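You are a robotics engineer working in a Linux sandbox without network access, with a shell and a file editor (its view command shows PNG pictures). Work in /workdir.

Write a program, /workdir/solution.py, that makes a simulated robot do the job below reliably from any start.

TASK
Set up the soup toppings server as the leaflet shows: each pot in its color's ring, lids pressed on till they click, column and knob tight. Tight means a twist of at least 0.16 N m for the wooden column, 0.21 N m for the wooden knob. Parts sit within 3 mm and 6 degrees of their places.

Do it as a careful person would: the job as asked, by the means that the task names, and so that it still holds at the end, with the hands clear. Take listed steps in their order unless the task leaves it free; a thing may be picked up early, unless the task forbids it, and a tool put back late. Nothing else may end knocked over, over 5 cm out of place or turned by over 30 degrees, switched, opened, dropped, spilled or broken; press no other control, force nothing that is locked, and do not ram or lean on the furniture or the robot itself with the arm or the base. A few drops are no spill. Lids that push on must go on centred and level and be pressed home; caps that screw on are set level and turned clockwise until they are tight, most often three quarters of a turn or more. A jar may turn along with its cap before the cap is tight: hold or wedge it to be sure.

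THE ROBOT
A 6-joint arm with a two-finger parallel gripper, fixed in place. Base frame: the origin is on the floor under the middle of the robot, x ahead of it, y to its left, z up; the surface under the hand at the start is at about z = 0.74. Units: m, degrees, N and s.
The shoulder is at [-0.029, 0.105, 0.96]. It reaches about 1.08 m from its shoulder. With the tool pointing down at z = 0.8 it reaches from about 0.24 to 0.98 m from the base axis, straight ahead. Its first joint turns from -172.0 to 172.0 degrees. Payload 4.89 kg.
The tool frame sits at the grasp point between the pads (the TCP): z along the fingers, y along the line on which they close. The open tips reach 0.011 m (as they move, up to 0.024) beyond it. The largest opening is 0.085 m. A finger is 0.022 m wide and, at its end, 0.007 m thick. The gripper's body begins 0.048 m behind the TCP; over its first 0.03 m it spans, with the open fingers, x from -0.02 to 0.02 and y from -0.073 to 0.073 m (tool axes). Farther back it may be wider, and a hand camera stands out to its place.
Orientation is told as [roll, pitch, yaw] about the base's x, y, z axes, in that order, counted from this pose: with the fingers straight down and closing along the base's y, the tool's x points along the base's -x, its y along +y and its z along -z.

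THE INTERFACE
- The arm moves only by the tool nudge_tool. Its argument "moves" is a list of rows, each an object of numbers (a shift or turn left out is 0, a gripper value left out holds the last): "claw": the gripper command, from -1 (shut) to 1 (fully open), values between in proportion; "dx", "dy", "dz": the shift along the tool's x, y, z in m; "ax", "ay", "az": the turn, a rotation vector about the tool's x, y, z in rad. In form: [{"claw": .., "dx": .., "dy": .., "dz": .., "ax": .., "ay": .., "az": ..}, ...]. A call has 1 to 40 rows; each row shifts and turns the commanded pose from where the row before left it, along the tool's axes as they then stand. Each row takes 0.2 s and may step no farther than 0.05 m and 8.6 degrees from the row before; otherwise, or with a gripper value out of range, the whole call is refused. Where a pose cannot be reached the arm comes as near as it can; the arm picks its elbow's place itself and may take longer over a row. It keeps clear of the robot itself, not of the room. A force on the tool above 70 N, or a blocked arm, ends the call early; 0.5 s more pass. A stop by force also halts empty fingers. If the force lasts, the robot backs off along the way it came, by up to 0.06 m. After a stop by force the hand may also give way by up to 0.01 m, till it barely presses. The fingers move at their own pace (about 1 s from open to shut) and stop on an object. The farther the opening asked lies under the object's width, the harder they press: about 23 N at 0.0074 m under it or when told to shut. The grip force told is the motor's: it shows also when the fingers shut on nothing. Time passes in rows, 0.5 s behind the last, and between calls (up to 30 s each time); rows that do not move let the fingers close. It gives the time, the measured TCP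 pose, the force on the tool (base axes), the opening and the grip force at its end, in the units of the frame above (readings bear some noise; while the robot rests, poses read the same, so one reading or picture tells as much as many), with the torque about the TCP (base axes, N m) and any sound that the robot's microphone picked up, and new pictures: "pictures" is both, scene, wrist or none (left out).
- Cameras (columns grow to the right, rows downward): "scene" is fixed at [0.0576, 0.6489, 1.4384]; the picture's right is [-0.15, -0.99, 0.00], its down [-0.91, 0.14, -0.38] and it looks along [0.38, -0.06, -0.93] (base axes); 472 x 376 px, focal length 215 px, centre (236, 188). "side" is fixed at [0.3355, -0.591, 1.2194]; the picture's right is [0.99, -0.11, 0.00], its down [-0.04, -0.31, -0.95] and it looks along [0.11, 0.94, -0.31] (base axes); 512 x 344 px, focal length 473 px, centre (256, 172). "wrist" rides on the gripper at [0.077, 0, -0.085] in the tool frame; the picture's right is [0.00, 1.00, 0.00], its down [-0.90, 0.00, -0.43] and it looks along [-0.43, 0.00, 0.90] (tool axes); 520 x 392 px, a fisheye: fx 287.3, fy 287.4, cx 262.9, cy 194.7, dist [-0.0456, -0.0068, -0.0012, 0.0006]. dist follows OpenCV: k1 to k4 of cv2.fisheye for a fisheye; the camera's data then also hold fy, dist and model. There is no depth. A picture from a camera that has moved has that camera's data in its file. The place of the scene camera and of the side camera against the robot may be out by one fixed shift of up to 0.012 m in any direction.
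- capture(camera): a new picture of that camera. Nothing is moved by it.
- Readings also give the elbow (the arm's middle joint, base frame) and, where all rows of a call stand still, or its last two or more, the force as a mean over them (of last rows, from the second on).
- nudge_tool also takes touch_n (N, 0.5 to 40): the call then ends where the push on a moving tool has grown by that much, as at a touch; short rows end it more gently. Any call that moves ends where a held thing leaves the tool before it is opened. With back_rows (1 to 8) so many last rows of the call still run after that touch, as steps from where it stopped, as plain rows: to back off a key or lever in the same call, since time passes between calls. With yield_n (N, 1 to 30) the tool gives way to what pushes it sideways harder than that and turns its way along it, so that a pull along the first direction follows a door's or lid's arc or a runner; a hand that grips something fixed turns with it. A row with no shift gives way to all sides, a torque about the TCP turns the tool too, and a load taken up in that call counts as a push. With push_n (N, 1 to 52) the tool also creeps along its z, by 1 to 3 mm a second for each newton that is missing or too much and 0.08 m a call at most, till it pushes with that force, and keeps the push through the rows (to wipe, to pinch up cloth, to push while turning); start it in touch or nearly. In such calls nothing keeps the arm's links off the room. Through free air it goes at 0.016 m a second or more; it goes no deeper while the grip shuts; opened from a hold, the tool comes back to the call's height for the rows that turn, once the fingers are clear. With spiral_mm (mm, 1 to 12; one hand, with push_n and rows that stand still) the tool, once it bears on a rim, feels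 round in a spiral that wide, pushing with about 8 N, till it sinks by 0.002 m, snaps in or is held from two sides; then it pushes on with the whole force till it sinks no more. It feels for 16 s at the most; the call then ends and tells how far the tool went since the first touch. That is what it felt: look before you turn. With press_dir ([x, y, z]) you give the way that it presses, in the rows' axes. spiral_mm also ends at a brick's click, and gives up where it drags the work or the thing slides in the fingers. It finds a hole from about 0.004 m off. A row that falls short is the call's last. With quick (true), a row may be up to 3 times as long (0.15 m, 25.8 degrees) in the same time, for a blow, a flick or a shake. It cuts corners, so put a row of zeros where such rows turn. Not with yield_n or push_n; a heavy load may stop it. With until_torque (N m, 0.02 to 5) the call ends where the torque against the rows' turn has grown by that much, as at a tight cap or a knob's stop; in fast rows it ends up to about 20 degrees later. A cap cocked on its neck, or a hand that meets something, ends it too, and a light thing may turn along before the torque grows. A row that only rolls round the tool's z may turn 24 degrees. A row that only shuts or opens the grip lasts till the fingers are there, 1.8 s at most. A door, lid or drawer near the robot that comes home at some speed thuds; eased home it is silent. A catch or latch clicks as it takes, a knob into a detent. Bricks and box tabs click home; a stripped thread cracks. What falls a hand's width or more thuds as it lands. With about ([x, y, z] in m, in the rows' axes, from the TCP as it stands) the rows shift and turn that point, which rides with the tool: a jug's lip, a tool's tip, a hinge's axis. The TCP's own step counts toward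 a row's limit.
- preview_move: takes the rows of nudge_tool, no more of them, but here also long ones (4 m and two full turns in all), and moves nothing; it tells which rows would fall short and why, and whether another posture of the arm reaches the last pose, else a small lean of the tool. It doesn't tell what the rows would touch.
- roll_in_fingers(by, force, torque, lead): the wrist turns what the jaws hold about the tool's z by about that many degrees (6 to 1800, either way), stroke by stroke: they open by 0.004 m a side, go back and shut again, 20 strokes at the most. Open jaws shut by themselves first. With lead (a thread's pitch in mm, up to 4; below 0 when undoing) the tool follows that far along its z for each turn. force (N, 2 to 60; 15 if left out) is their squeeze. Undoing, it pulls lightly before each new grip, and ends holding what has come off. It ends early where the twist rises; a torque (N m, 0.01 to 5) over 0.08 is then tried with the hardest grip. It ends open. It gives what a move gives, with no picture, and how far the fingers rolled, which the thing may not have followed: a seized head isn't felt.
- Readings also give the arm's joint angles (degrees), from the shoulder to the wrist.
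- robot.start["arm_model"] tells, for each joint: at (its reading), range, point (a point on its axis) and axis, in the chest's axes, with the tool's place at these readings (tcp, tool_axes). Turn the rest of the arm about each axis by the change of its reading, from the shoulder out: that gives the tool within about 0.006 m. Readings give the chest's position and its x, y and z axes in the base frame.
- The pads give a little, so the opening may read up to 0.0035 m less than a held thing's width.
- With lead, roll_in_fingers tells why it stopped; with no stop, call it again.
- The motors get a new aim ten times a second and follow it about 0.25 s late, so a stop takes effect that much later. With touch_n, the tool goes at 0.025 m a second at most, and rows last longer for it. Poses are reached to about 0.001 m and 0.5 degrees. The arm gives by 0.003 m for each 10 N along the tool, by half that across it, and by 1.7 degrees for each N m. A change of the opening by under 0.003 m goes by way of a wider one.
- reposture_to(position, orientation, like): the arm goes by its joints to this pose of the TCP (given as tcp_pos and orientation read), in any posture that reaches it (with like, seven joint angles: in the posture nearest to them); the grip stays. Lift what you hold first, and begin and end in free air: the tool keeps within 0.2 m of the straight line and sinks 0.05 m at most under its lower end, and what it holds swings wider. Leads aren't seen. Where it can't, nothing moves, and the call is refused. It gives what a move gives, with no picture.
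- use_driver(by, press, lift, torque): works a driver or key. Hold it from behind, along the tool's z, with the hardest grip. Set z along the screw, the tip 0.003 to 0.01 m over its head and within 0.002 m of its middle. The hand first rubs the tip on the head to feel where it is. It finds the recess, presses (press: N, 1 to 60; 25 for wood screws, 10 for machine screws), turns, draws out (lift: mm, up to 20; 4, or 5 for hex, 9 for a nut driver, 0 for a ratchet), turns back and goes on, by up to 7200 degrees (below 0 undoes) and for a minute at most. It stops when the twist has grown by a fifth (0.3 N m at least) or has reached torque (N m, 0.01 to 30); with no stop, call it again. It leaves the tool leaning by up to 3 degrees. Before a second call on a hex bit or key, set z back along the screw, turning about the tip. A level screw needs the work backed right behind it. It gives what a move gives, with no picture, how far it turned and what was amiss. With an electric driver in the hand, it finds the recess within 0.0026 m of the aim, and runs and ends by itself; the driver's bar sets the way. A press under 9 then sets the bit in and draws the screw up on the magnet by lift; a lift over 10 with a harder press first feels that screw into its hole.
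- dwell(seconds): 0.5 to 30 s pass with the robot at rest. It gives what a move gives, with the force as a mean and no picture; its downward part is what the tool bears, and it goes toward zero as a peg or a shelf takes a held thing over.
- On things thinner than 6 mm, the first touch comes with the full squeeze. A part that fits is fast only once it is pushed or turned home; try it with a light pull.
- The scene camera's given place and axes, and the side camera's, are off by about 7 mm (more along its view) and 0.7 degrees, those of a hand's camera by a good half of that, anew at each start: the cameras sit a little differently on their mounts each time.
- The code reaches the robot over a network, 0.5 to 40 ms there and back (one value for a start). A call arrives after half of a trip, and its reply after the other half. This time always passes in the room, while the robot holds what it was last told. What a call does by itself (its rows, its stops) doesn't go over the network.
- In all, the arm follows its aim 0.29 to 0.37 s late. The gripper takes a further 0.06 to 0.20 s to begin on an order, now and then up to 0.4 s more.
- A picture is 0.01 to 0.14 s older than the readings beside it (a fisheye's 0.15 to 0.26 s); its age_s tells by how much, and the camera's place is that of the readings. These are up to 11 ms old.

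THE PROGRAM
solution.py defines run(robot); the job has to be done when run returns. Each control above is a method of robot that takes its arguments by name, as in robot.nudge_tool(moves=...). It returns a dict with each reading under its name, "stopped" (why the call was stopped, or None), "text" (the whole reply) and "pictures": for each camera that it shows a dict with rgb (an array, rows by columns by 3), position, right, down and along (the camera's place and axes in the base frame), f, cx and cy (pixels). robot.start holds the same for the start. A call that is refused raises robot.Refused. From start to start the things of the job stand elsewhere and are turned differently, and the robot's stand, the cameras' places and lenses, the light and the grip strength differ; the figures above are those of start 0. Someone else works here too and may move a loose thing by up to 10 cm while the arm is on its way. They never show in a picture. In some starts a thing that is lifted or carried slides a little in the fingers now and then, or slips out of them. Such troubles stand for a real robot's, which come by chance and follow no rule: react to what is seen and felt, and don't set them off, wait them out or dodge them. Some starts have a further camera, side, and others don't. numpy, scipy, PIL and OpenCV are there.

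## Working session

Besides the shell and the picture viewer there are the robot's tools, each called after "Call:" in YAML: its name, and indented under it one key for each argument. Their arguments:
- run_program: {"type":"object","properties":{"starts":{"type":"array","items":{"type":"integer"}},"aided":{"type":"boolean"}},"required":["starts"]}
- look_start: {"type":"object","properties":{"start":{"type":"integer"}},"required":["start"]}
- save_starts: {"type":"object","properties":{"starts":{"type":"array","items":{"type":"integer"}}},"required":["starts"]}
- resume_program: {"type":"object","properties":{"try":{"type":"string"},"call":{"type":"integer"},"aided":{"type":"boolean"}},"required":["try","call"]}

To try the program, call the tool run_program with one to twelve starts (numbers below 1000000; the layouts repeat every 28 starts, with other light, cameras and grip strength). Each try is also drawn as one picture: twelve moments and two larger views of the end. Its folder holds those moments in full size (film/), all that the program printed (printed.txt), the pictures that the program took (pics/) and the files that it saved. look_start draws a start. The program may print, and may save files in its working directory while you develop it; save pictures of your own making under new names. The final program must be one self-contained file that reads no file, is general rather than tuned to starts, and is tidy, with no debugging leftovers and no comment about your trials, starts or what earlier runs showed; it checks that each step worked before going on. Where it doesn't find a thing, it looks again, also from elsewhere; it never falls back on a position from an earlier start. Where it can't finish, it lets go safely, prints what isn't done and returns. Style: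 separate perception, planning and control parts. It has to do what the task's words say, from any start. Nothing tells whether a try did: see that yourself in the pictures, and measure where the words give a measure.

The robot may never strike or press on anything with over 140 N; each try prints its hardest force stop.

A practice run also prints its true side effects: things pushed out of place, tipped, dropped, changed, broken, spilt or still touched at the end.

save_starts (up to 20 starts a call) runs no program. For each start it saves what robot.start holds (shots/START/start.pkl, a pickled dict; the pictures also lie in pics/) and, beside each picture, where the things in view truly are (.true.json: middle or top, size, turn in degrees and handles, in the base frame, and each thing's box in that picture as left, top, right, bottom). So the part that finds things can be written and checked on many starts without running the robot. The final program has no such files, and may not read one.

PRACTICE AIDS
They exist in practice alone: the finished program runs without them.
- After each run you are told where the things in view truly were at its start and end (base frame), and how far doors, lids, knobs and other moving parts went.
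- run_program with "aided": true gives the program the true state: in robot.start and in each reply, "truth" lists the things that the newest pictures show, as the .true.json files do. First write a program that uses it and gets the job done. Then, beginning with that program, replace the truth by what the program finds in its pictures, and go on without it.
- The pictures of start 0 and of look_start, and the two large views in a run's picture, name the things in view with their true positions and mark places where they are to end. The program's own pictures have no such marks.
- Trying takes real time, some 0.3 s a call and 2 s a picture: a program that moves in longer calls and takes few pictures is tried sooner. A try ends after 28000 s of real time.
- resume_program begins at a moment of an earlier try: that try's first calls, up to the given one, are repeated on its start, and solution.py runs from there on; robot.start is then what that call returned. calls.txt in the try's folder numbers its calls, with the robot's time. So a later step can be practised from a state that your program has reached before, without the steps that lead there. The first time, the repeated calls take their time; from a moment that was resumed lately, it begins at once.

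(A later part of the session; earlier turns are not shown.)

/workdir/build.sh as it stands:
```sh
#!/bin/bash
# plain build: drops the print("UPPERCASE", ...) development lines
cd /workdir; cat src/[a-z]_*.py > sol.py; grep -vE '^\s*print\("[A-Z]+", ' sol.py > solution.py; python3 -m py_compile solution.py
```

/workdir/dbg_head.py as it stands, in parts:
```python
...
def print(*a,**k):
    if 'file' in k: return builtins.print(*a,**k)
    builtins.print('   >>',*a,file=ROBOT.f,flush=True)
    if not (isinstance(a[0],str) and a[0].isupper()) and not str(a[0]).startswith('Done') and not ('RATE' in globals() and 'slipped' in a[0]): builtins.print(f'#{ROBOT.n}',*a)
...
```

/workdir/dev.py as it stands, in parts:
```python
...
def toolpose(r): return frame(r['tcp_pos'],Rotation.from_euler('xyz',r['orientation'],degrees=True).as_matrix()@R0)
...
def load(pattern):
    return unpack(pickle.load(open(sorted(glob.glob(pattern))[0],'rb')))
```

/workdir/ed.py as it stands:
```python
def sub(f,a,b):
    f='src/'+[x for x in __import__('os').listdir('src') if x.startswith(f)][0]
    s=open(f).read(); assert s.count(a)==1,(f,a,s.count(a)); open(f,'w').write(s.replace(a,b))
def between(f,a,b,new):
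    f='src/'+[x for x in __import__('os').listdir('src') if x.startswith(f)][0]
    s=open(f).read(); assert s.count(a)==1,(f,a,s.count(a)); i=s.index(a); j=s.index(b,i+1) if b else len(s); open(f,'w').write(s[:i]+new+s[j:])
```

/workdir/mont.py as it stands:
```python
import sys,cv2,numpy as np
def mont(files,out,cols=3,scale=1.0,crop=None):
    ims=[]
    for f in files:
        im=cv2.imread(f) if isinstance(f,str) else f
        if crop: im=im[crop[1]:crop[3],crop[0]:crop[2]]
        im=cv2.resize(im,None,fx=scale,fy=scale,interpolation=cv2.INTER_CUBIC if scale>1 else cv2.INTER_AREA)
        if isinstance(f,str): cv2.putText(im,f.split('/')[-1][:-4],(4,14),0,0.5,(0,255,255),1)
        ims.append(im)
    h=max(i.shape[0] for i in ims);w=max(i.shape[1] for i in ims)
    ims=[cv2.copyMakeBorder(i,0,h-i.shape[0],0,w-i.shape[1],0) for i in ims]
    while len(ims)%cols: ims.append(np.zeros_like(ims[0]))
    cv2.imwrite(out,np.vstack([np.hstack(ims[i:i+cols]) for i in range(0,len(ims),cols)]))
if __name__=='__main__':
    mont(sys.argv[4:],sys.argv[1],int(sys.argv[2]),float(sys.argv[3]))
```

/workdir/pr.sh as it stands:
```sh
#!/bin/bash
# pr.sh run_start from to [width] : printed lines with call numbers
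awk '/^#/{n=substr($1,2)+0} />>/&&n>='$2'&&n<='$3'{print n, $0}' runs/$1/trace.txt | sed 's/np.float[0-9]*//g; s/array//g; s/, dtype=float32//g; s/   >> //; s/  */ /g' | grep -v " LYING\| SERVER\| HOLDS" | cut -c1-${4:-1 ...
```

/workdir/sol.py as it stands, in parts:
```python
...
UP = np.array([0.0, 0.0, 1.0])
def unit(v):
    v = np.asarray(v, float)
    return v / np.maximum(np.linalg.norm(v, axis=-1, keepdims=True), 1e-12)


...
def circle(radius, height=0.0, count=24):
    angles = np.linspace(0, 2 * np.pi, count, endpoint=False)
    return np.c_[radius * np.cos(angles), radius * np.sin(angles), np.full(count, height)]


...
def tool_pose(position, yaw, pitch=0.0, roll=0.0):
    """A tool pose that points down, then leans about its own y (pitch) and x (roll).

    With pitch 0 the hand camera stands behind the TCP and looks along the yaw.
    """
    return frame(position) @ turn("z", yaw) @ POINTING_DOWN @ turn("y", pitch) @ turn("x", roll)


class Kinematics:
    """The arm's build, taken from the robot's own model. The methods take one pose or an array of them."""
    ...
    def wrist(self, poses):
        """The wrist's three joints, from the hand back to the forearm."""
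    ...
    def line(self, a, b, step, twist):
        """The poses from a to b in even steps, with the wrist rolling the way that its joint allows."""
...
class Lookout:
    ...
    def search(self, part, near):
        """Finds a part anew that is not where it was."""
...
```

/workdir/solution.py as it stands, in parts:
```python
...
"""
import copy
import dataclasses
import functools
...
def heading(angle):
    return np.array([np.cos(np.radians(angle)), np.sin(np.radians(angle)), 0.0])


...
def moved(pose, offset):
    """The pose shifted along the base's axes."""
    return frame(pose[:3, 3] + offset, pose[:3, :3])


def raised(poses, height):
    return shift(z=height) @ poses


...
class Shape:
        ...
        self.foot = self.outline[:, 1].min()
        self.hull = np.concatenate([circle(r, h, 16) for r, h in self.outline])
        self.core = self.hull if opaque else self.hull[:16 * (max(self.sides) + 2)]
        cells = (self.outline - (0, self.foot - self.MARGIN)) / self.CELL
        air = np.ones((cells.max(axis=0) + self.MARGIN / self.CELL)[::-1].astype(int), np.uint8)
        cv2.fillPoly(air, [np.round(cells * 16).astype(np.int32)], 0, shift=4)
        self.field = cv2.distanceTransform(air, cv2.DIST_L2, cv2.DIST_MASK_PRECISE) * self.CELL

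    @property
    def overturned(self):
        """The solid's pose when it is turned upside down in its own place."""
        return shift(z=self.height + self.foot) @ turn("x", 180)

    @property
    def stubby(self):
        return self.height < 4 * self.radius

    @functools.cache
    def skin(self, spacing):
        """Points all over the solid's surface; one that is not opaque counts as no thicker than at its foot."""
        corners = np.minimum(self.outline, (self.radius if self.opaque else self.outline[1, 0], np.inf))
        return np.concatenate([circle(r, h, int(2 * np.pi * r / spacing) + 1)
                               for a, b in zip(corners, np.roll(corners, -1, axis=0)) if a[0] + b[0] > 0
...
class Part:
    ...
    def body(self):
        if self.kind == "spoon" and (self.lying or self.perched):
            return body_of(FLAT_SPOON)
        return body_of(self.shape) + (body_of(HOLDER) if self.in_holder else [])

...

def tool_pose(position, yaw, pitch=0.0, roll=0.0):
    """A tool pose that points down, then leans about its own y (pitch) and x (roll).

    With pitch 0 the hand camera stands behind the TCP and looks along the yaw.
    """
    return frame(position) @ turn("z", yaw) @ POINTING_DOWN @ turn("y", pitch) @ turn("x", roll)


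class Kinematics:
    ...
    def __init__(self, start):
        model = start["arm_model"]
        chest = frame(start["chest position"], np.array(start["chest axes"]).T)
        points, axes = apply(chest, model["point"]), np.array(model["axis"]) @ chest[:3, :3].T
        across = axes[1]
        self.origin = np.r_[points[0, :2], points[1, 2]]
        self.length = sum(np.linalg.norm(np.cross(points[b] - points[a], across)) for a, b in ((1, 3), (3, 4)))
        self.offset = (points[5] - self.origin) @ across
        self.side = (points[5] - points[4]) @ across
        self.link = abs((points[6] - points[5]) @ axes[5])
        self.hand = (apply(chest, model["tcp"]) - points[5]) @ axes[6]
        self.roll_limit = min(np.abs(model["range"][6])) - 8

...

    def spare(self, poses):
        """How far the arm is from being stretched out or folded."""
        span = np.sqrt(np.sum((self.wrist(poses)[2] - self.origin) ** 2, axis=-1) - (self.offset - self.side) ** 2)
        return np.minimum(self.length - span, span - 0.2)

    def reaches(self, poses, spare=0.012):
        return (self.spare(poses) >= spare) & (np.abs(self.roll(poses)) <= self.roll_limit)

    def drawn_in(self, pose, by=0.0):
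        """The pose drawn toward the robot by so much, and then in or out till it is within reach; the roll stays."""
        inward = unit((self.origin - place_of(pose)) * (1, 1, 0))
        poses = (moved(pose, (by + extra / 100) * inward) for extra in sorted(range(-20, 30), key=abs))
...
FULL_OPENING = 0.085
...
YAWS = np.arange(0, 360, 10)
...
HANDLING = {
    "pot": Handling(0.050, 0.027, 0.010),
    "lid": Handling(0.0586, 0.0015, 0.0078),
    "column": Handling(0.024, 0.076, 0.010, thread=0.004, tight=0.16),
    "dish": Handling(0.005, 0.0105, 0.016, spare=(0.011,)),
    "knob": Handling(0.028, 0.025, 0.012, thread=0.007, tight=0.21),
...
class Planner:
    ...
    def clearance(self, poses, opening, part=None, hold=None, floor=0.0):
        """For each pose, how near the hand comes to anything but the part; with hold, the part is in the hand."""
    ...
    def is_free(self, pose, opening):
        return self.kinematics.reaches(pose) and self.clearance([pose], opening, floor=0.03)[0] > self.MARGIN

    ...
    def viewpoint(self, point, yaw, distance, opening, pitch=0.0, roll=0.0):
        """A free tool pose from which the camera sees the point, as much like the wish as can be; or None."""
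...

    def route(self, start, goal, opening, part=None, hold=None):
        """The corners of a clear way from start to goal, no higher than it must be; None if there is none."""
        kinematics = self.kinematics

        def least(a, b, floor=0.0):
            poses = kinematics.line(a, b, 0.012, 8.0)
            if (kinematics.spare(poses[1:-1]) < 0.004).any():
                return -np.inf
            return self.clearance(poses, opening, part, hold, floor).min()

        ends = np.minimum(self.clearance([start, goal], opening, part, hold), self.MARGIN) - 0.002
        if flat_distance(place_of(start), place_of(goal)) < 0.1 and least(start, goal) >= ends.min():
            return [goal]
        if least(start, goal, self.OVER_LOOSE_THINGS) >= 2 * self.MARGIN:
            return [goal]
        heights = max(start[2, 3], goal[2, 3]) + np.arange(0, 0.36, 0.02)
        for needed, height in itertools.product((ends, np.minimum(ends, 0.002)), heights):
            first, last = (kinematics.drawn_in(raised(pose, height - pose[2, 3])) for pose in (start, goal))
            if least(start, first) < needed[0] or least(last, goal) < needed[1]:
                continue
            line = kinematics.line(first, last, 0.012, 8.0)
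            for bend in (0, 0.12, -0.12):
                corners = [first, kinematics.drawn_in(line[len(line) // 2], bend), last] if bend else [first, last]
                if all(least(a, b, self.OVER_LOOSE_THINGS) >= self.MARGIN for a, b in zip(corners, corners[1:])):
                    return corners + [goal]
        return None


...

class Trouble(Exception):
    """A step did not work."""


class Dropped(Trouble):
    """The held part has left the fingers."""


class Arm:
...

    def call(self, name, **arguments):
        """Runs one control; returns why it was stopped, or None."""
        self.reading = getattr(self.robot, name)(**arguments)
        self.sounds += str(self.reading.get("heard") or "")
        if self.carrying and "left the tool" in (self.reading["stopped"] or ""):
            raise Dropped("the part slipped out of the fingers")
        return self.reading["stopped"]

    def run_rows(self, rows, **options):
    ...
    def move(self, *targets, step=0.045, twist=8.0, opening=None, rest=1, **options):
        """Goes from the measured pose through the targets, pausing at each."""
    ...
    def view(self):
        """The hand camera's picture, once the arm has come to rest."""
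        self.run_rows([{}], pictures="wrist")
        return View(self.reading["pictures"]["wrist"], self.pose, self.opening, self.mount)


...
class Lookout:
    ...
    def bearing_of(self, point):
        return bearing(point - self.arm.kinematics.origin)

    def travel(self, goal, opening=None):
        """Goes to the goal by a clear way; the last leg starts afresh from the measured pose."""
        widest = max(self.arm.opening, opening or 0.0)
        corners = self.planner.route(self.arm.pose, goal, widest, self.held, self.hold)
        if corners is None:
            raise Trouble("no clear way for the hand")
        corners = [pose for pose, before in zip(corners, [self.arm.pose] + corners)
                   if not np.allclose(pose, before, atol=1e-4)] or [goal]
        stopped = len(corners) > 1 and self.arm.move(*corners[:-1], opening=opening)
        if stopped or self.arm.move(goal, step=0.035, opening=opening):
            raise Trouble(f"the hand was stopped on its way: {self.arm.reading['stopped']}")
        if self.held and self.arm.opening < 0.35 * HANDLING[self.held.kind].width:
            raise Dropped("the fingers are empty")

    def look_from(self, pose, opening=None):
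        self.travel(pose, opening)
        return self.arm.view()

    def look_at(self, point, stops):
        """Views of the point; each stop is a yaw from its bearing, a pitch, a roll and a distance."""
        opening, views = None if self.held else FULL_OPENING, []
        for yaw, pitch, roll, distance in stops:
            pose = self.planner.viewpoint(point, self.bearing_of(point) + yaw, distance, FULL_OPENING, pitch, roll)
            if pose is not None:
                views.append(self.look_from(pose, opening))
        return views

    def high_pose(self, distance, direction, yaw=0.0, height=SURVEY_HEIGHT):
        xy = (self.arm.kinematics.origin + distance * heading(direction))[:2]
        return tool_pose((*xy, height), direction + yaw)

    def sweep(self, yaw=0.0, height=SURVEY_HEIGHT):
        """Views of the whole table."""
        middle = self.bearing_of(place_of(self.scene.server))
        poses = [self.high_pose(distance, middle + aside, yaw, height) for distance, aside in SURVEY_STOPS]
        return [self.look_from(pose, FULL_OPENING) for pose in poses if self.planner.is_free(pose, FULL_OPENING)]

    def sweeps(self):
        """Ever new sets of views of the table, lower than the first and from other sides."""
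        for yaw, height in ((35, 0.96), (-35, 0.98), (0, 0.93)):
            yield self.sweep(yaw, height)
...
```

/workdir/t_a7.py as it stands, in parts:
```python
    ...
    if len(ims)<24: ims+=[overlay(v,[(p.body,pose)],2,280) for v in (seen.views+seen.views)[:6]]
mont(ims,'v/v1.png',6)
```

Call:
run_program:
  starts: [7]
  aided: true

```text
start 7: the program ran to its end; ended at 24 s after 701 calls; force stops 0; side effects: none; picture: runs/033_start7/film.png
truly, at the start (base frame, m): marble server middle [0.412, 0.505, 0.765], turned -43.0 degrees; cheese pot middle [0.1, 0.825, 0.769], turned 10.0 degrees; chives pot middle [0.054, 0.701, 0.772], turned -41.0 degrees; bacon pot middle [0.199, 0.424, 0.764], turned 106.0 degrees; croutons pot middle [0.177, 0.709, 0.772], turned -70.0 degrees; carrot pot middle [0.342, 0.891, 0.764], turned 60.0 degrees; onion pot middle [-0.078, 0.681, 0.764], turned 49.0 degrees; topping spoon middle [0.219, 0.863, 0.806], turned -45.0 degrees; topping spoon middle [0.279, 0.803, 0.806], turned -45.0 degrees; topping spoon middle [0.339, 0.743, 0.806], turned -45.0 degrees; cracker dish middle [0.654, 0.456, 0.759], turned -10.0 degrees; pot lid middle [0.36, 0.25, 0.746], turned -42.0 degrees; pot lid middle [0.685, 0.093, 0.746], turned 102.0 degrees; pot lid middle [0.555, 0.078, 0.746], turned 25.0 degrees; pot lid middle [0.559, 0.345, 0.754], turned -132.0 degrees; pot lid middle [0.314, 0.337, 0.746], turned 63.0 degrees
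truly, at the end (base frame, m): marble server middle [0.412, 0.505, 0.765], turned -43.0 degrees; cheese pot middle [0.1, 0.825, 0.769], turned 10.0 degrees; chives pot middle [0.054, 0.701, 0.772], turned -41.0 degrees; bacon pot middle [0.199, 0.424, 0.764], turned 106.0 degrees; croutons pot middle [0.177, 0.709, 0.772], turned -70.0 degrees; carrot pot middle [0.342, 0.891, 0.764], turned 60.0 degrees; onion pot middle [-0.078, 0.681, 0.764], turned 49.0 degrees; topping spoon middle [0.219, 0.863, 0.806], turned -45.0 degrees; topping spoon middle [0.279, 0.803, 0.806], turned -45.0 degrees; topping spoon middle [0.339, 0.743, 0.806], turned -45.0 degrees; cracker dish middle [0.654, 0.456, 0.759], turned -10.0 degrees; pot lid middle [0.36, 0.25, 0.746], turned -42.0 degrees; pot lid middle [0.685, 0.093, 0.746], turned 102.0 degrees; pot lid middle [0.555, 0.078, 0.746], turned 25.0 degrees; pot lid middle [0.559, 0.345, 0.754], turned -132.0 degrees; pot lid middle [0.314, 0.337, 0.746], turned 63.0 degrees
700 54.12792086601257
['every row is in reach', 'every row is in reach', 'every row is in reach', 'every row is in reach']
```

```bash
cd /workdir; cat > t_c2.py <<'E'
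from dev import *
import re,collections
out,start=pickle.load(open('runs/033_start7/prev.pkl','rb')); K=Kinematics(start)
print(collections.Counter(re.sub(r'-?[\d.]+','N',t)[:230] for p,t in out).most_common(8))
print(K.__dict__)
P=np.array([p for p,t in out]); bad=np.array(['body' in t for p,t in out]); ok=np.array([t.startswith('every') for p,t in out])
L1,L2=0.4675,0.392
def elbow(P):
    c,m,w=K.wrist(P); ac=unit(m-w)*np.sign(K.side); f=np.cross(ac,UP); d=w-K.origin; x=(d*f).sum(-1); z=d[...,2]; s=np.hypot(x,z)
    a=np.degrees(np.arctan2(z,x)+np.arccos((L1**2+s**2-L2**2)/(2*L1*s)))
    return np.degrees(np.arctan2(f[...,1],f[...,0])),90-a,s
pan,j2,s=elbow(P)
def plot(x,y,name):
    im=np.full((450,500,3),255,np.uint8)
    X=(x-x.min())/np.ptp(x)*460+20; Y=430-(y-y.min())/np.ptp(y)*410
    for a,b,c,d in zip(X,Y,bad,ok): cv2.circle(im,(int(a),int(b)),3,(0,0,255) if c else (0,160,0) if d else (255,0,0),-1)
    cv2.putText(im,f'{name} x{x.min():.2f}..{x.max():.2f} y{y.min():.2f}..{y.max():.2f}',(5,14),0,0.45,(0,0,0)); return im
c,m,w=K.wrist(P)
mont([plot(pan,j2,'pan/j2'),plot(s,j2,'span/j2'),plot(P[:,0,3],P[:,1,3],'tcp'),plot(c[:,0],c[:,1],'wrist'),plot(np.hypot(*c[:,:2].T),c[:,2],'wr r/z'),plot(np.hypot(*P[:,:2,3].T),P[:,2,3],'tcp r/z')],'v/v1.png',3)
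print(elbow(tool_pose((0.1744, 0.3353, 0.9501),77.7)))
E
python3 - < t_c2.py
```

```text
[('every row is in reach', 565), ("would fall short: row N (row N: the arm would meet the robot's body; short by N m and N degrees; no clear posture reaches the last pose from here; it does with the tool turned by [N, N, N] degrees about the base axes)", 88), ("would fall short: row N (row N: the arm would meet the robot's body; short by N m and N degrees; another posture of the arm reaches the last pose)", 36), ("would fall short: row N (row N: the arm would meet the robot's body; short by N m and N degrees; no clear posture reaches the last pose from here)", 5), ("would fall short: row N (row N: the arm can't take that pose from this posture; short by N m and N degrees; no clear posture reaches the last pose from here; it does with the tool turned by [N, N, N] degrees about the base axes)", 5), ("would fall short: row N (row N: the arm can't take that pose from this posture; short by N m and N degrees; no clear posture reaches the last pose from here)", 1)]
{'origin': array([ 0.0599, -0.0001,  0.96  ]), 'length': np.float64(0.8168612010822529), 'offset': np.float64(0.1340089853603592), 'side': np.float64(0.12697150507886001), 'link': np.float64(0.10005296400251844), 'hand': np.float64(0.2420174300006972), 'roll_limit': np.float64(167.0)}
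(np.float64(48.93209803561293), np.float64(-11.363355597521377), np.float64(0.3253846252253933))
```

View /workdir/v/v1.png

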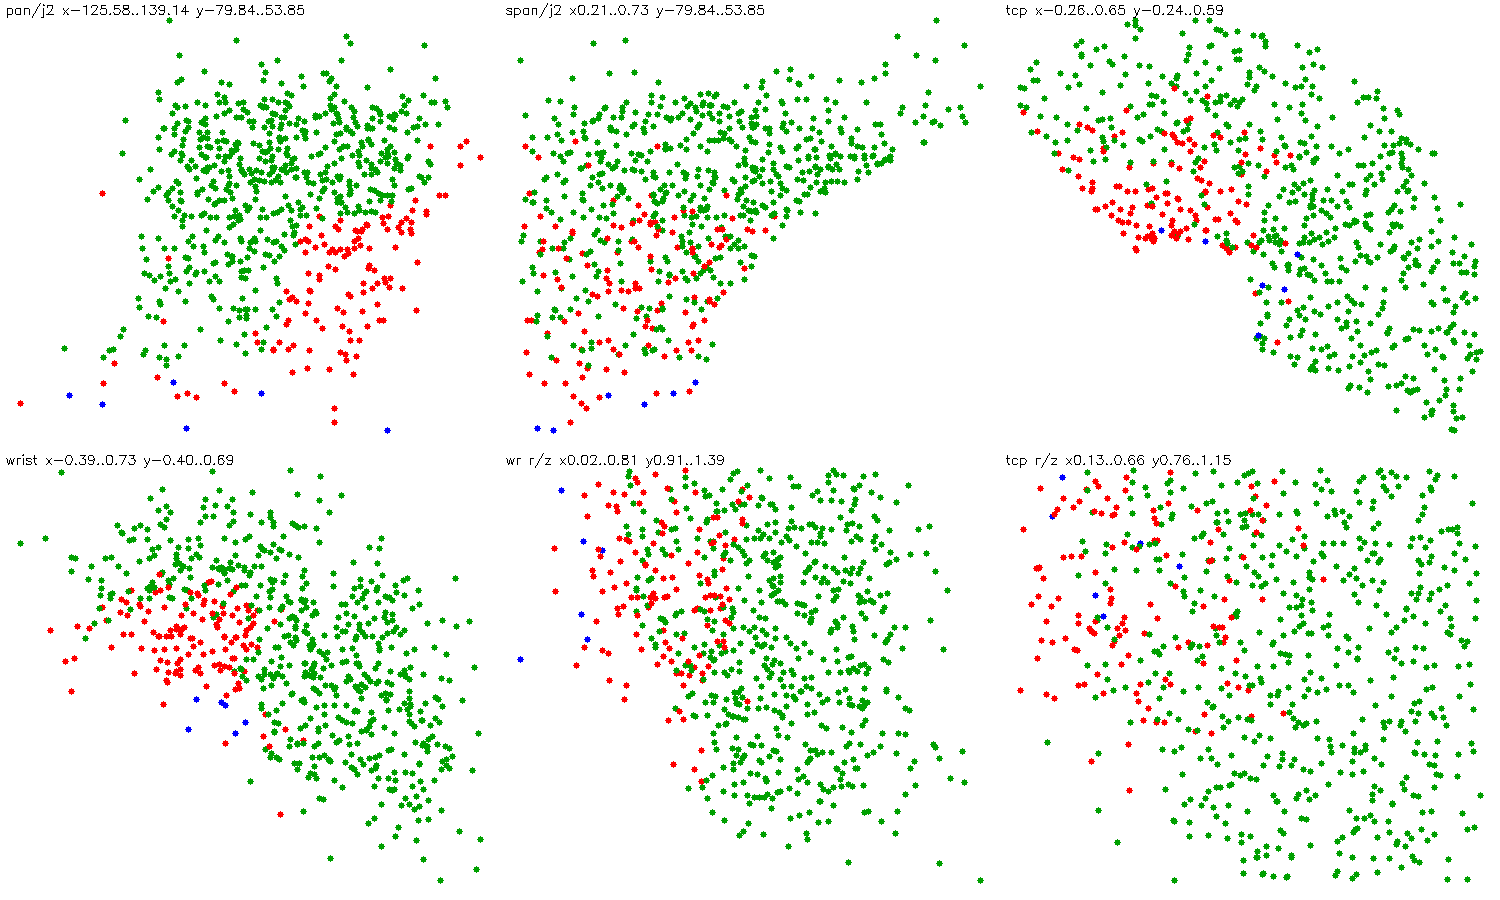

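```bash
cd /workdir; sed -i 's/L1,L2=0.4675,0.392/L1,L2=0.425,0.392/; /^mont/d; /^print/d' t_c2.py; cat >> t_c2.py <<'E'
print(elbow(tool_pose((0.1744, 0.3353, 0.9501),77.7)),elbow(tool_pose((-0.0569, 0.4083, 1.06),103)),elbow(tool_pose((-0.1256, 0.4048, 1.06),103)),elbow(tool_pose((0.0396, 0.3913, 1.06),88)),elbow(tool_pose((0.2624, 0.347, 1.0566),0)))
e=K.origin[:2]+L1*np.sin(np.radians(j2))[:,None]*np.c_[np.cos(np.radians(pan)),np.sin(np.radians(pan))]
im=np.full((700,1300,3),255,np.uint8)
for x in range(-60,141,20): cv2.line(im,((x+70)*6,0),((x+70)*6,700),(200,200,200)); cv2.putText(im,str(x),((x+70)*6,695),0,0.5,(0,0,0))
for y in range(-80,31,10): cv2.line(im,(0,(30-y)*6),(1300,(30-y)*6),(200,200,200)); cv2.putText(im,str(y),(0,(30-y)*6),0,0.5,(0,0,0))
for a,b,c_,d,q in zip(pan,j2,bad,ok,s): cv2.circle(im,(int((a+70)*6),int((30-b)*6)),4,(0,0,255) if c_ else (0,160,0) if d else (255,0,0),-1 if q>0.26 else 1)
import glob
for f in glob.glob('runs/02[56]*/trace.txt'):
    for l in open(f):
        m=re.search(r'\] ?(\[[^\]]*\]) F',l) 
        m=re.search(r' (\[[-\d., ]*\]) (\[[-\d., ]*\]) F',l)
        if m:
            a,b,_=elbow(toolpose(dict(tcp_pos=eval(m[1]),orientation=eval(m[2])))); cv2.circle(im,(int((a+70)*6),int((30-b)*6)),1,(0,0,0),-1)
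for k in range(28):
    st=pickle.load(open(f'shots/{k}/start.pkl','rb')); a,b,_=elbow(toolpose(st)); cv2.circle(im,(int((a+70)*6),int((30-b)*6)),6,(255,0,255),1)
cv2.imwrite('v/v1.png',im)
E
python3 - < t_c2.py
```

```text
(np.float64(48.93209803561293), np.float64(-16.80510810580249), np.float64(0.3253846252253933)) (np.float64(87.57016208505682), np.float64(-11.087758220859058), np.float64(0.4569404984950358)) (np.float64(97.10321535684099), np.float64(-8.024405988069716), np.float64(0.4715759589499722)) (np.float64(72.97429816595681), np.float64(-16.137425058156325), np.float64(0.43465797752454677)) (np.float64(40.25903542525429), np.float64(-14.496484257481583), np.float64(0.43861444693150176))
```

View /workdir/v/v1.png

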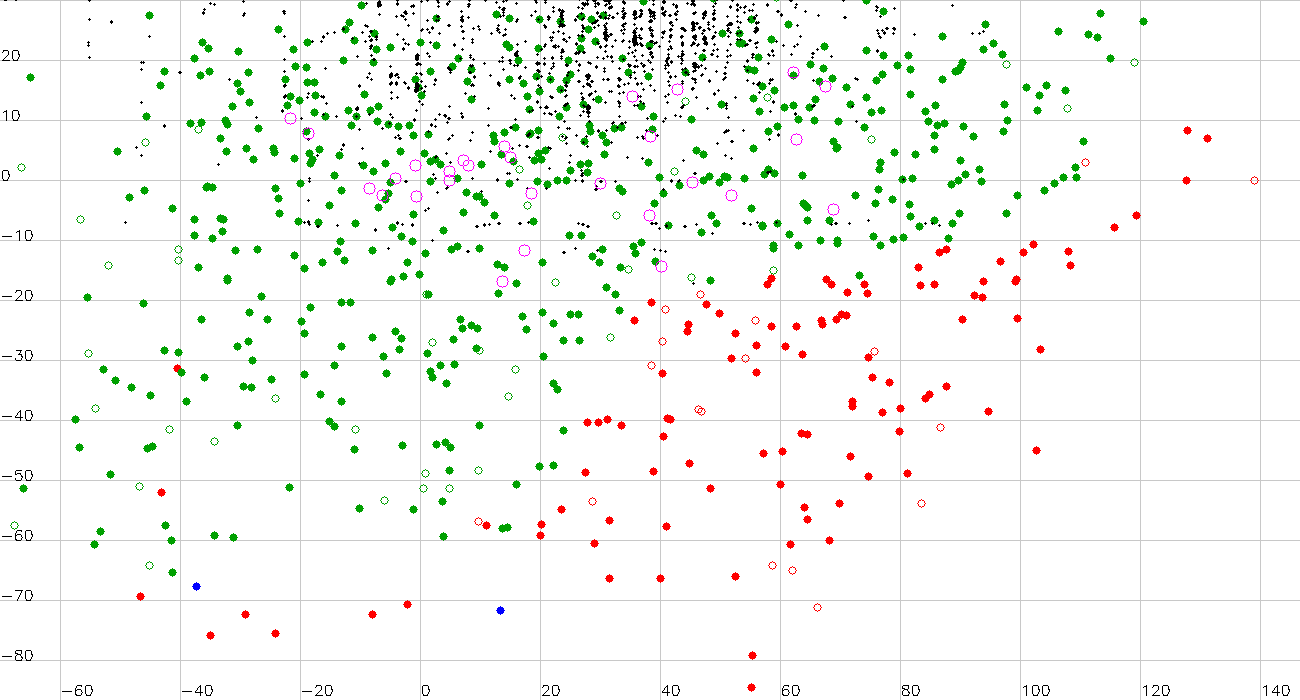

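```bash
cd /workdir; cat > /tmp/e.py <<'E'
from ed import *
sub('g_','''        self.length = sum(np.linalg.norm(np.cross(points[b] - points[a], across)) for a, b in ((1, 3), (3, 4)))
''','''        self.upper, self.fore = (np.linalg.norm(np.cross(points[b] - points[a], across)) for a, b in ((1, 3), (3, 4)))
''')
between('g_','    def spare(self','    def reaches','''    def spare(self, poses):
        """How far the arm is from being stretched out, from being folded, and from meeting the robot's body."""
        x, y, z = np.moveaxis(self.wrist(poses)[2] - self.origin, -1, 0)
        aside = self.offset - self.side
        out = np.sqrt(np.maximum(x * x + y * y - aside ** 2, 1e-6))
        span, pan = np.hypot(out, z), np.degrees(np.arctan2(y, x) - np.arctan2(aside, out))
        bend = np.arccos(np.clip((self.upper ** 2 + span ** 2 - self.fore ** 2) / (2 * self.upper * span), -1, 1))
        room = np.radians(np.interp(pan, *BACKWARD_LEAN)) + np.arctan2(out, z) - bend
        return np.min([self.upper + self.fore - span, span - 0.2, room * self.upper], axis=0)

''')
sub('g_','''

def tool_pose''','''
# Angles of the first joint, and how far the upper arm can lean back there before it meets the robot's body.
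BACKWARD_LEAN = (15, 33, 45, 73, 97, 108, 130), (28, 20, 16.5, 15, 6, -2, -20)


def tool_pose''')
sub('i_','''class Dropped(Trouble):''','''class NoWay(Trouble):
    """The hand cannot get to where it is to go."""


class Dropped(Trouble):''')
sub('i_','''    def call(self, name, **arguments):
        """Runs one control; returns why it was stopped, or None."""''','''    @property
    def stopped(self):
        """Why the last call ended early, or None."""
        return self.reading["stopped"] or (OUT_OF_REACH if OUT_OF_REACH in self.reading["text"] else None)

    def call(self, name, **arguments):
        """Runs one control; returns why it ended early, or None."""''')
sub('i_','''        if self.carrying and "left the tool" in (self.reading["stopped"] or ""):
            raise Dropped("the part slipped out of the fingers")
        return self.reading["stopped"]
''','''        if self.carrying and "left the tool" in (self.stopped or ""):
            raise Dropped("the part slipped out of the fingers")
        return self.stopped
''')
sub('i_','''                break
        return self.reading["stopped"]''','''                break
        return self.stopped''')
sub('i_','''class Trouble(Exception):''','''OUT_OF_REACH = "out of reach"


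class Trouble(Exception):''')
between('k_','    def travel(','    def high_pose','''    def travel(self, goal, opening=None):
        """Goes to the goal by a clear way; the last leg starts afresh from the measured pose."""
        arm, widest = self.arm, max(self.arm.opening, opening or 0.0)
        for _ in range(3):
            corners = self.planner.route(arm.pose, goal, widest, self.held, self.hold)
            if corners is None:
                break
            corners = [pose for pose, before in zip(corners, [arm.pose] + corners)
                       if not np.allclose(pose, before, atol=1e-4)] or [goal]
            stopped = len(corners) > 1 and arm.move(*corners[:-1], opening=opening)
            stopped = stopped or arm.move(goal, step=0.035, opening=opening)
            if self.held and arm.opening < 0.35 * HANDLING[self.held.kind].width:
                raise Dropped("the fingers are empty")
            if not stopped:
                return
            if stopped != OUT_OF_REACH:
                raise Trouble(f"the hand was stopped on its way: {stopped}")
            easier = self.planner.easier_pose(arm.pose, widest, self.held, self.hold)
            if easier is not None:
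                arm.move(easier, step=0.02)
        raise NoWay("no clear way for the hand")

    def look_from(self, pose, opening=None):
        self.travel(pose, opening)
        return self.arm.view()

    def look_round(self, poses):
        """Views from those of the poses that the hand can get to."""
        views = []
        for pose in poses:
            with contextlib.suppress(NoWay):
                views.append(self.look_from(pose, None if self.held else FULL_OPENING))
        return views

    def look_at(self, point, stops):
        """Views of the point; each stop is a yaw from its bearing, a pitch, a roll and a distance."""
        poses = [self.planner.viewpoint(point, self.bearing_of(point) + yaw, distance, FULL_OPENING, pitch, roll)
                 for yaw, pitch, roll, distance in stops]
        return self.look_round(pose for pose in poses if pose is not None)

''')
sub('k_','return [self.look_from(pose, FULL_OPENING) for pose in poses if self.planner.is_free(pose, FULL_OPENING)]','return self.look_round(pose for pose in poses if self.planner.is_free(pose, FULL_OPENING))')
sub('a_','import copy\n','import contextlib\nimport copy\n')
sub('h_','''    def route(self,''','''    def easier_pose(self, pose, opening, part, hold):
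        """A free pose a little way off, where the arm is farther from its limits; or None."""
        poses = np.array([moved(pose, 0.06 * heading(yaw)) for yaw in YAWS])
        poses = poses[self.clearance(poses, opening, part, hold) > self.MARGIN]
        return max(poses, key=self.kinematics.spare, default=None)

    def route(self,''')
sub('h_','for bend in (0, 0.12, -0.12):','for bend in (0, 0.12, -0.12, -0.24):')
E
python3 - < /tmp/e.py; ./build.sh; awk 'length>120' solution.py; grep -n "\.length" solution.py
cat >> t_c2.py <<'E'
r=K.spare(P)>0.004; print('bad but allowed',(r&~ok).sum(),'ok but refused',(~r&ok).sum())
for k in range(28):
    st=pickle.load(open(f'shots/{k}/start.pkl','rb')); t=toolpose(st); print(round(K.spare(t),3),round(K.spare(raised(t,max(1.06-t[2,3],0))),3),end=' | ')
E
python3 - < t_c2.py | tail -2;  ./pr.sh 031_start7 200 252 190 | grep -v "GRIP.*None" | head -50
```

```text
bad but allowed 1 ok but refused 101
0.025 0.025 | 0.207 0.207 | 0.218 0.21 | 0.188 0.188 | 0.226 0.211 | 0.209 0.208 | 0.154 0.132 | 0.093 0.083 | 0.226 0.215 | 0.239 0.219 | 0.235 0.214 | 0.232 0.211 | 0.23 0.205 | 0.188 0.186 | 0.112 0.11 | 0.238 0.238 | 0.12 0.12 | 0.19 0.189 | 0.166 0.166 | 0.25 0.245 | 0.197 0.197 | 0.083 0.083 | 0.1 0.1 | 0.246 0.23 | 0.179 0.159 | 0.077 0.074 | 0.214 0.212 | 0.262 0.248 | 200 Dropped blue pot 5/8 r=0.11
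200 The blue pot slipped out of the fingers; looking for it.
203 SEATED blue pot [11. -2.9 -2.4] 0.6
205 SEATED blue pot [ 7.6 -2.1 -6.4] 0.26
207 SEATED blue pot [ 6.2 -0.3 -10.7] 0.19
219 WHERE blue pot []
219 PERCH [0.352 0.551 0.796] 90 [0.362 0.55 0.769] 113 0.21 False
219 PERCH [0.358 0.554 0.792] 80 [0.352 0.556 0.774] 44 0.29 False
219 PERCH [0.364 0.554 0.793] 80 [0.363 0.552 0.766] 109 0.21 False
219 PERCH [0.367 0.56 0.8 ] 60 [0.36 0.558 0.783] 63 0.23 False
219 PERCH [0.358 0.557 0.794] 170 [0.356 0.556 0.785] 7 0.21 True
219 PERCH [0.346 0.563 0.796] 80 [0.35 0.556 0.789] 96 0.17 True
219 PERCH [0.364 0.548 0.796] 90 [0.358 0.555 0.783] 96 0.17 True
219 PERCH [0.352 0.545 0.803] 60 [0.357 0.55 0.783] 68 0.2 True
219 PERCH [0.337 0.563 0.797] 90 [0.344 0.566 0.782] 96 0.17 True
219 PERCH [0.355 0.56 0.796] 90 [0.355 0.551 0.768] 103 0.22 False
219 PERCH [0.361 0.56 0.795] 90 [0.352 0.555 0.77 ] 55 0.26 False
219 PERCH [0.361 0.554 0.792] 80 [0.359 0.556 0.779] 98 0.18 False
219 PERCHES blue pot []
231 WHERE blue pot []
231 PERCH [0.352 0.55 0.797] 90 [0.356 0.555 0.786] 79 0.16 True
231 PERCH [0.349 0.571 0.803] 130 [0.343 0.562 0.804] 38 0.14 True
231 PERCH [0.355 0.559 0.793] 80 [0.352 0.563 0.769] 105 0.19 False
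231 PERCH [0.355 0.556 0.793] 20 [0.354 0.553 0.786] 25 0.25 True
231 PERCH [0.346 0.529 0.814] 10 [0.354 0.53 0.831] 8 0.15 False
231 PERCH [0.355 0.565 0.798] 50 [0.356 0.561 0.776] 37 0.21 False
231 PERCH [0.349 0.538 0.797] 90 [0.345 0.539 0.794] 94 0.12 True
231 PERCH [0.361 0.559 0.794] 80 [0.355 0.553 0.783] 67 0.23 False
231 PERCH [0.343 0.556 0.801] 120 [0.348 0.561 0.804] 70 0.12 True
231 PERCH [0.364 0.562 0.799] 60 [0.359 0.56 0.802] 63 0.12 True
231 PERCH [0.355 0.562 0.796] 90 [0.356 0.56 0.792] 81 0.13 True
231 PERCH [0.346 0.547 0.803] 40 [0.351 0.543 0.791] 36 0.16 True
231 PERCHES blue pot []
251 WHERE blue pot []
251 Gave up: the blue pot is not to be seen
252 GRIP purple pot seat cost 0.2 pitch 0 open 0.064 turn 0
```

```bash
cd /workdir; sed -n '1,168p;266,345p' src/e_find.py
```

```text
# ======================================================================================
# Perception: finding and measuring the things
# ======================================================================================

def ramp(values, low, high):
    return np.clip((values - low) / (high - low), 0, 1)


def to_hsv(rgb):
    """Hue in degrees, saturation and value from 0 to 1."""
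    flat = np.asarray(rgb, np.float32).reshape(-1, 1, 3) / 255
    return np.moveaxis(cv2.cvtColor(flat, cv2.COLOR_RGB2HSV).reshape(np.shape(rgb)), -1, 0)


def chroma(rgb):
    """The colour without its brightness."""
    levels = np.log(rgb + 8)
    return levels - levels.mean(axis=-1, keepdims=True)


def paleness(rgb):
    _, saturation, value = to_hsv(rgb)
    return ramp(saturation, 0.36, 0.22) * ramp(value, 0.15, 0.3)


def tint(rgb, colour):
    """How much each pixel has the colour's hue."""
    hue, saturation, _ = to_hsv(rgb)
    width = {"yellow": 10, "orange": 9, "red": 12}.get(colour, 30)
    return np.exp(-0.5 * (wrap(hue - HUES[colour]) / width) ** 2) * ramp(saturation, 0.12, 0.4)


def wood_colour(view):
    rgb = view.image[::5, ::5][view.free[::5, ::5] > 0]
    hue, saturation, value = to_hsv(rgb)
    wood = (hue > 10) & (hue < 45) & (saturation > 0.3) & (saturation < 0.75) & (value > 0.2)
    return np.median(rgb[wood] if wood.sum() > 20 else rgb, axis=0)


def relative_levels(view):
    """The logarithm of each pixel's colour over that of the table's wood."""
    return np.log((view.image + 8) / (wood_colour(view) + 8)).astype(np.float32)


def vividness(view):
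    hue, _, value = to_hsv(view.image)
    white = paleness(view.image) * ramp(value, 0.45, 0.65) * ramp(np.abs(wrap(hue - HUES["purple"])), 60, 90)
    apart = np.linalg.norm(chroma(view.image) - chroma(wood_colour(view)), axis=2)
    return ramp(apart, 0.12, 0.35) * (1 - white)


def plainness(view):
    return paleness(view.image)


def whiteness(view):
    return relative_levels(view)[..., 2]


def darkness(view):
    """How much darker each pixel is than the wood round it."""
    grey = np.array([0.3, 0.59, 0.11])
    around = np.minimum(cv2.medianBlur((view.rgb @ grey).astype(np.uint8), 51), 1.15 * wood_colour(view) @ grey)
    return ramp(np.log((around + 8) / (view.image @ grey + 8)), 0.05, 0.6)


def dark_wood(view):
    """How much each pixel is both darker and redder than the wood round it; a shadow is only darker."""
    red, green, _ = cv2.split(cv2.GaussianBlur(view.image, (0, 0), 1.0) + 4)
    ratio = np.clip(300 * np.log(red / green), 0, 255).astype(np.uint8)
    return np.sqrt(darkness(view) * ramp((ratio.astype(float) - cv2.medianBlur(ratio, 51)) / 300, 0.01, 0.11))


def greyness(view):
    """How much less coloured each pixel is than the wood round it."""
    saturation = to_hsv(view.image)[1]
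    return ramp(cv2.medianBlur((255 * saturation).astype(np.uint8), 51) / 255 - saturation, 0.05, 0.3)


@functools.lru_cache(maxsize=32)
def woodiness(view):
    apart = np.linalg.norm(chroma(view.image) - chroma(wood_colour(view)), axis=2)
    return ramp(relative_levels(view).mean(axis=2), -0.9, -0.6) * ramp(apart, 0.4, 0.25)


def edge_directions(image, faint):
    """At each pixel, the cosine and sine of twice the edge normal's direction; they shrink where the edge is faint."""
    gx, gy = cv2.Sobel(image, -1, 1, 0, scale=1 / 8), cv2.Sobel(image, -1, 0, 1, scale=1 / 8)
    xx, yy, xy = (np.einsum("ijk,ijk->ij", a, b) for a, b in ((gx, gx), (gy, gy), (gx, gy)))
    return np.dstack([xx - yy, 2 * xy]) / (xx + yy + faint ** 2)[..., None]


class Plan:
    """A square grid on the table, onto which pictures are laid as if seen from above."""

    COARSE = 8

    def __init__(self, centre, half, cell=0.0025):
        self.cell = cell
        count = int(np.ceil(2 * half / cell / self.COARSE))
        ticks = (np.arange(count) - (count - 1) / 2) * cell * self.COARSE
        self.coarse = np.stack(np.meshgrid(centre[0] + ticks, centre[1] + ticks), axis=-1)
        self.xy = self.fine(self.coarse)

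    def fine(self, values):
        return cv2.resize(values.astype(np.float32), None, fx=self.COARSE, fy=self.COARSE)

    def lay(self, view, image, z):
        """The image's values on the level z, and how well the view shows each cell."""
        points = np.dstack([self.coarse, np.full(self.coarse.shape[:2], z)])
        pixels = self.fine(view.project(points))
        steepness = self.fine(unit(points - view.eye)[..., 2] ** 4)
        return (cv2.remap(image.astype(np.float32), pixels, None, cv2.INTER_LINEAR),
                cv2.remap(view.free, pixels, None, cv2.INTER_NEAREST) * steepness)

    def offsets(self, radius):
        """The places (x, y, 0) of a kernel's cells."""
        size = int(radius / self.cell) + 2
        y, x = np.mgrid[-size:size + 1, -size:size + 1] * self.cell
        return np.dstack([x, y, 0 * x])

    @staticmethod
    def _filter(values, kernel):
        return cv2.filter2D(values.astype(np.float32), -1, kernel.astype(np.float32), borderType=cv2.BORDER_CONSTANT)

    def mosaic(self, views, images, z):
        """The images laid on the level z: their weighted sum and the sum of the weights."""
        laid = [self.lay(view, image, z) for view, image in zip(views, images)]
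        return sum(values * weight for values, weight in laid), sum(weight for _, weight in laid)

    def mean(self, mosaic, kernel):
        """The mosaic's mean over the kernel's area round every cell."""
        return self._filter(mosaic[0], kernel) / (self._filter(mosaic[1], kernel) + 0.03 * kernel.sum())

    def band(self, inner, outer):
        radius = np.linalg.norm(self.offsets(outer), axis=2)
        return (radius >= inner) & (radius <= outer)

    def quarters(self, inner, outer):
        x, y, _ = np.moveaxis(self.offsets(outer), 2, 0)
        return [self.band(inner, outer) & side for side in (x >= abs(y), -x >= abs(y), y >= abs(x), -y >= abs(x))]

    def circle_votes(self, views, images, z, size):
        """How much of a circle round each cell runs along edges of the pictures."""
        laid = [self.lay(view, image, z) for view, image in zip(views, images)]
        directions = sum(edge_directions(values, 0.06) * weight[..., None] for values, weight in laid)
        straight, diagonal = cv2.split(directions)
        weight = sum(weight for _, weight in laid)
        x, y, _ = np.moveaxis(self.offsets(size + self.cell), 2, 0)
        radius, angle = np.hypot(x, y), np.arctan2(y, x)
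        kernel = np.exp(-0.5 * ((radius - size) / (0.6 * self.cell)) ** 2)
        kernel /= kernel.sum()
        votes = self._filter(straight, kernel * np.cos(2 * angle)) + self._filter(diagonal, kernel * np.sin(2 * angle))
        return votes / (self._filter(weight, kernel) + 0.15)

    def peaks(self, score, apart, least, count):
        """The cells with the highest scores, best first."""
        left, found = score.copy(), []
        while len(found) < count and left.max() > least:
            found.append(np.unravel_index(np.argmax(left), left.shape))
            left[np.linalg.norm(self.xy - self.xy[found[-1]], axis=-1) < apart] = -np.inf
        return found


RING_TOPS = np.array([apply(place, circle(0.0277, 0.008)) for place in RING_PLACES])

    return fit_border(views, redness, leaflet @ shift(-TABLE_DEPTH / 4), marks, stages)


@dataclasses.dataclass
class Look:
    """How a kind of part stands out from the table."""
    feature: object
    surface: object           # which pixels may show it, whatever lies round it
    bands: list               # height, the band that has the feature, and the bands that have not
    rim: tuple = ()           # radius and height of a clear circle
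    may_lean: bool = False    # it may rest with one side on a board's edge
    lying: object = None      # its feature when it lies on its side, if it can
    may_flip: bool = False    # its outline tells when it is upside down
    contrast: float = 10.0    # the colour step that makes an edge
    match: float = 0.33       # the least share of its outline that must lie on edges


LOOKS = {
    "pot": Look(vividness, vividness, [(0.015, (0, 0.022), (0.035, 0.05)), (0.045, (0, 0.024), (0.03, 0.045))],
                (0.025, 0.0475), may_lean=True, lying=vividness),
    "lid": Look(whiteness, plainness, [(0.011, (0.019, 0.027), (0, 0.013), (0.034, 0.042))],
                (0.029, 0.010), may_lean=True, may_flip=True, match=0.4),
    "dish": Look(whiteness, plainness, [(0.02, (0, 0.045), (0.056, 0.07))],
                 (0.05, 0.022), may_lean=True, may_flip=True, match=0.42),
    "column": Look(dark_wood, dark_wood, [(h, (0, 0.01), (0.018, 0.032)) for h in (0.015, 0.04, 0.065, 0.09)],
                   lying=dark_wood),
    "spoon": Look(dark_wood, plainness, [(h, (0, 0.007), (0.012, 0.022)) for h in (0.004, 0.012)],
                  lying=greyness, match=0.28),
    "knob": Look(dark_wood, dark_wood, [(0.01, (0, 0.009), (0.018, 0.03)), (0.03, (0, 0.013), (0.02, 0.032))],
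                 (0.014, 0.036), lying=dark_wood, may_flip=True, contrast=5.0, match=0.36),
}


def free_cells(kind, views, plan, scene, without):
    """Where on the table a part of this kind may be, given the known things."""
    size = SHAPES[kind].radius
    wood = plan.mosaic(views, [woodiness(view) for view in views], scene.table)
    free = plan.mean(wood, plan.band(size + 0.004, size + 0.05)) > 0.3
    cells = np.dstack([plan.xy, np.full(free.shape, scene.table)])
    free &= (scene.leaflet_distance(cells) > 0.01) & (scene.edge_distance(cells, front=True) > 0.012)
    for shape, pose in scene.solids(without):
        free &= np.linalg.norm(plan.xy - apply(pose, shape.height / 2 * UP)[:2], axis=2) > shape.radius + 0.006
    return free


def spot_standing(kind, views, plan, table, allowed, count):
    """Rough poses where the pictures suggest a standing part of this kind, best first."""
    look = LOOKS[kind]
    features = [look.feature(view) for view in views]
    contrasts = []
    for height, inside, *outside in look.bands:
        mosaic = plan.mosaic(views, features, table + BOARD / 2 + height)
        areas = [plan.band(*band) for band in outside] if look.rim else plan.quarters(*outside[0])
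        around = np.max([plan.mean(mosaic, area) for area in areas], axis=0)
        contrasts.append(np.clip(plan.mean(mosaic, plan.band(*inside)) - around, 0, 1))
    score = (np.mean(contrasts, axis=0) + np.min(contrasts, axis=0)) / 2
    if look.rim:
        levels = [relative_levels(view) for view in views]
        radius, height = look.rim
        votes = np.max([plan.circle_votes(views, levels, table + foot + height, radius) for foot in (0, BOARD)], axis=0)
        score = np.sqrt(cv2.dilate(score, np.ones((3, 3))) * np.maximum(votes, 0))
    return [shift(*plan.xy[cell], table + BOARD / 2) for cell in plan.peaks(score * allowed, 0.03, 0.1, count)]


def spot_lying(kind, views, plan, table, allowed, count):
    """The same for a part that lies on its side."""
    shape = SHAPES[kind]
    level = table + BOARD / 2 + shape.core[:, 0].max()
    mosaic = plan.mosaic(views, [LOOKS[kind].lying(view) for view in views], level)
    offsets = plan.offsets(np.hypot(shape.height / 2, shape.radius) + 0.015)
    stances = [lying_stance(shape, yaw) for yaw in range(0, 360, 30 if shape.stubby else 6)]
    score, best = np.zeros(allowed.shape), np.zeros(allowed.shape, int)
    for i, stance in enumerate(stances):
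        gap = shape.distance(apply(inverse(stance), offsets))
        contrast = plan.mean(mosaic, gap < 0.0005) - plan.mean(mosaic, (gap > 0.004) & (gap < 0.014))
        score, best = np.maximum(score, contrast), np.where(contrast > score, i, best)
    cells = plan.peaks(score * allowed, 0.04, max(0.15, 0.5 * (score * allowed).max()), count)
    print("LYING", [(np.round(plan.xy[c], 3), round(score[c], 2)) for c in cells])
    return [shift(*plan.xy[cell], level) @ stances[best[cell]] for cell in cells]
```

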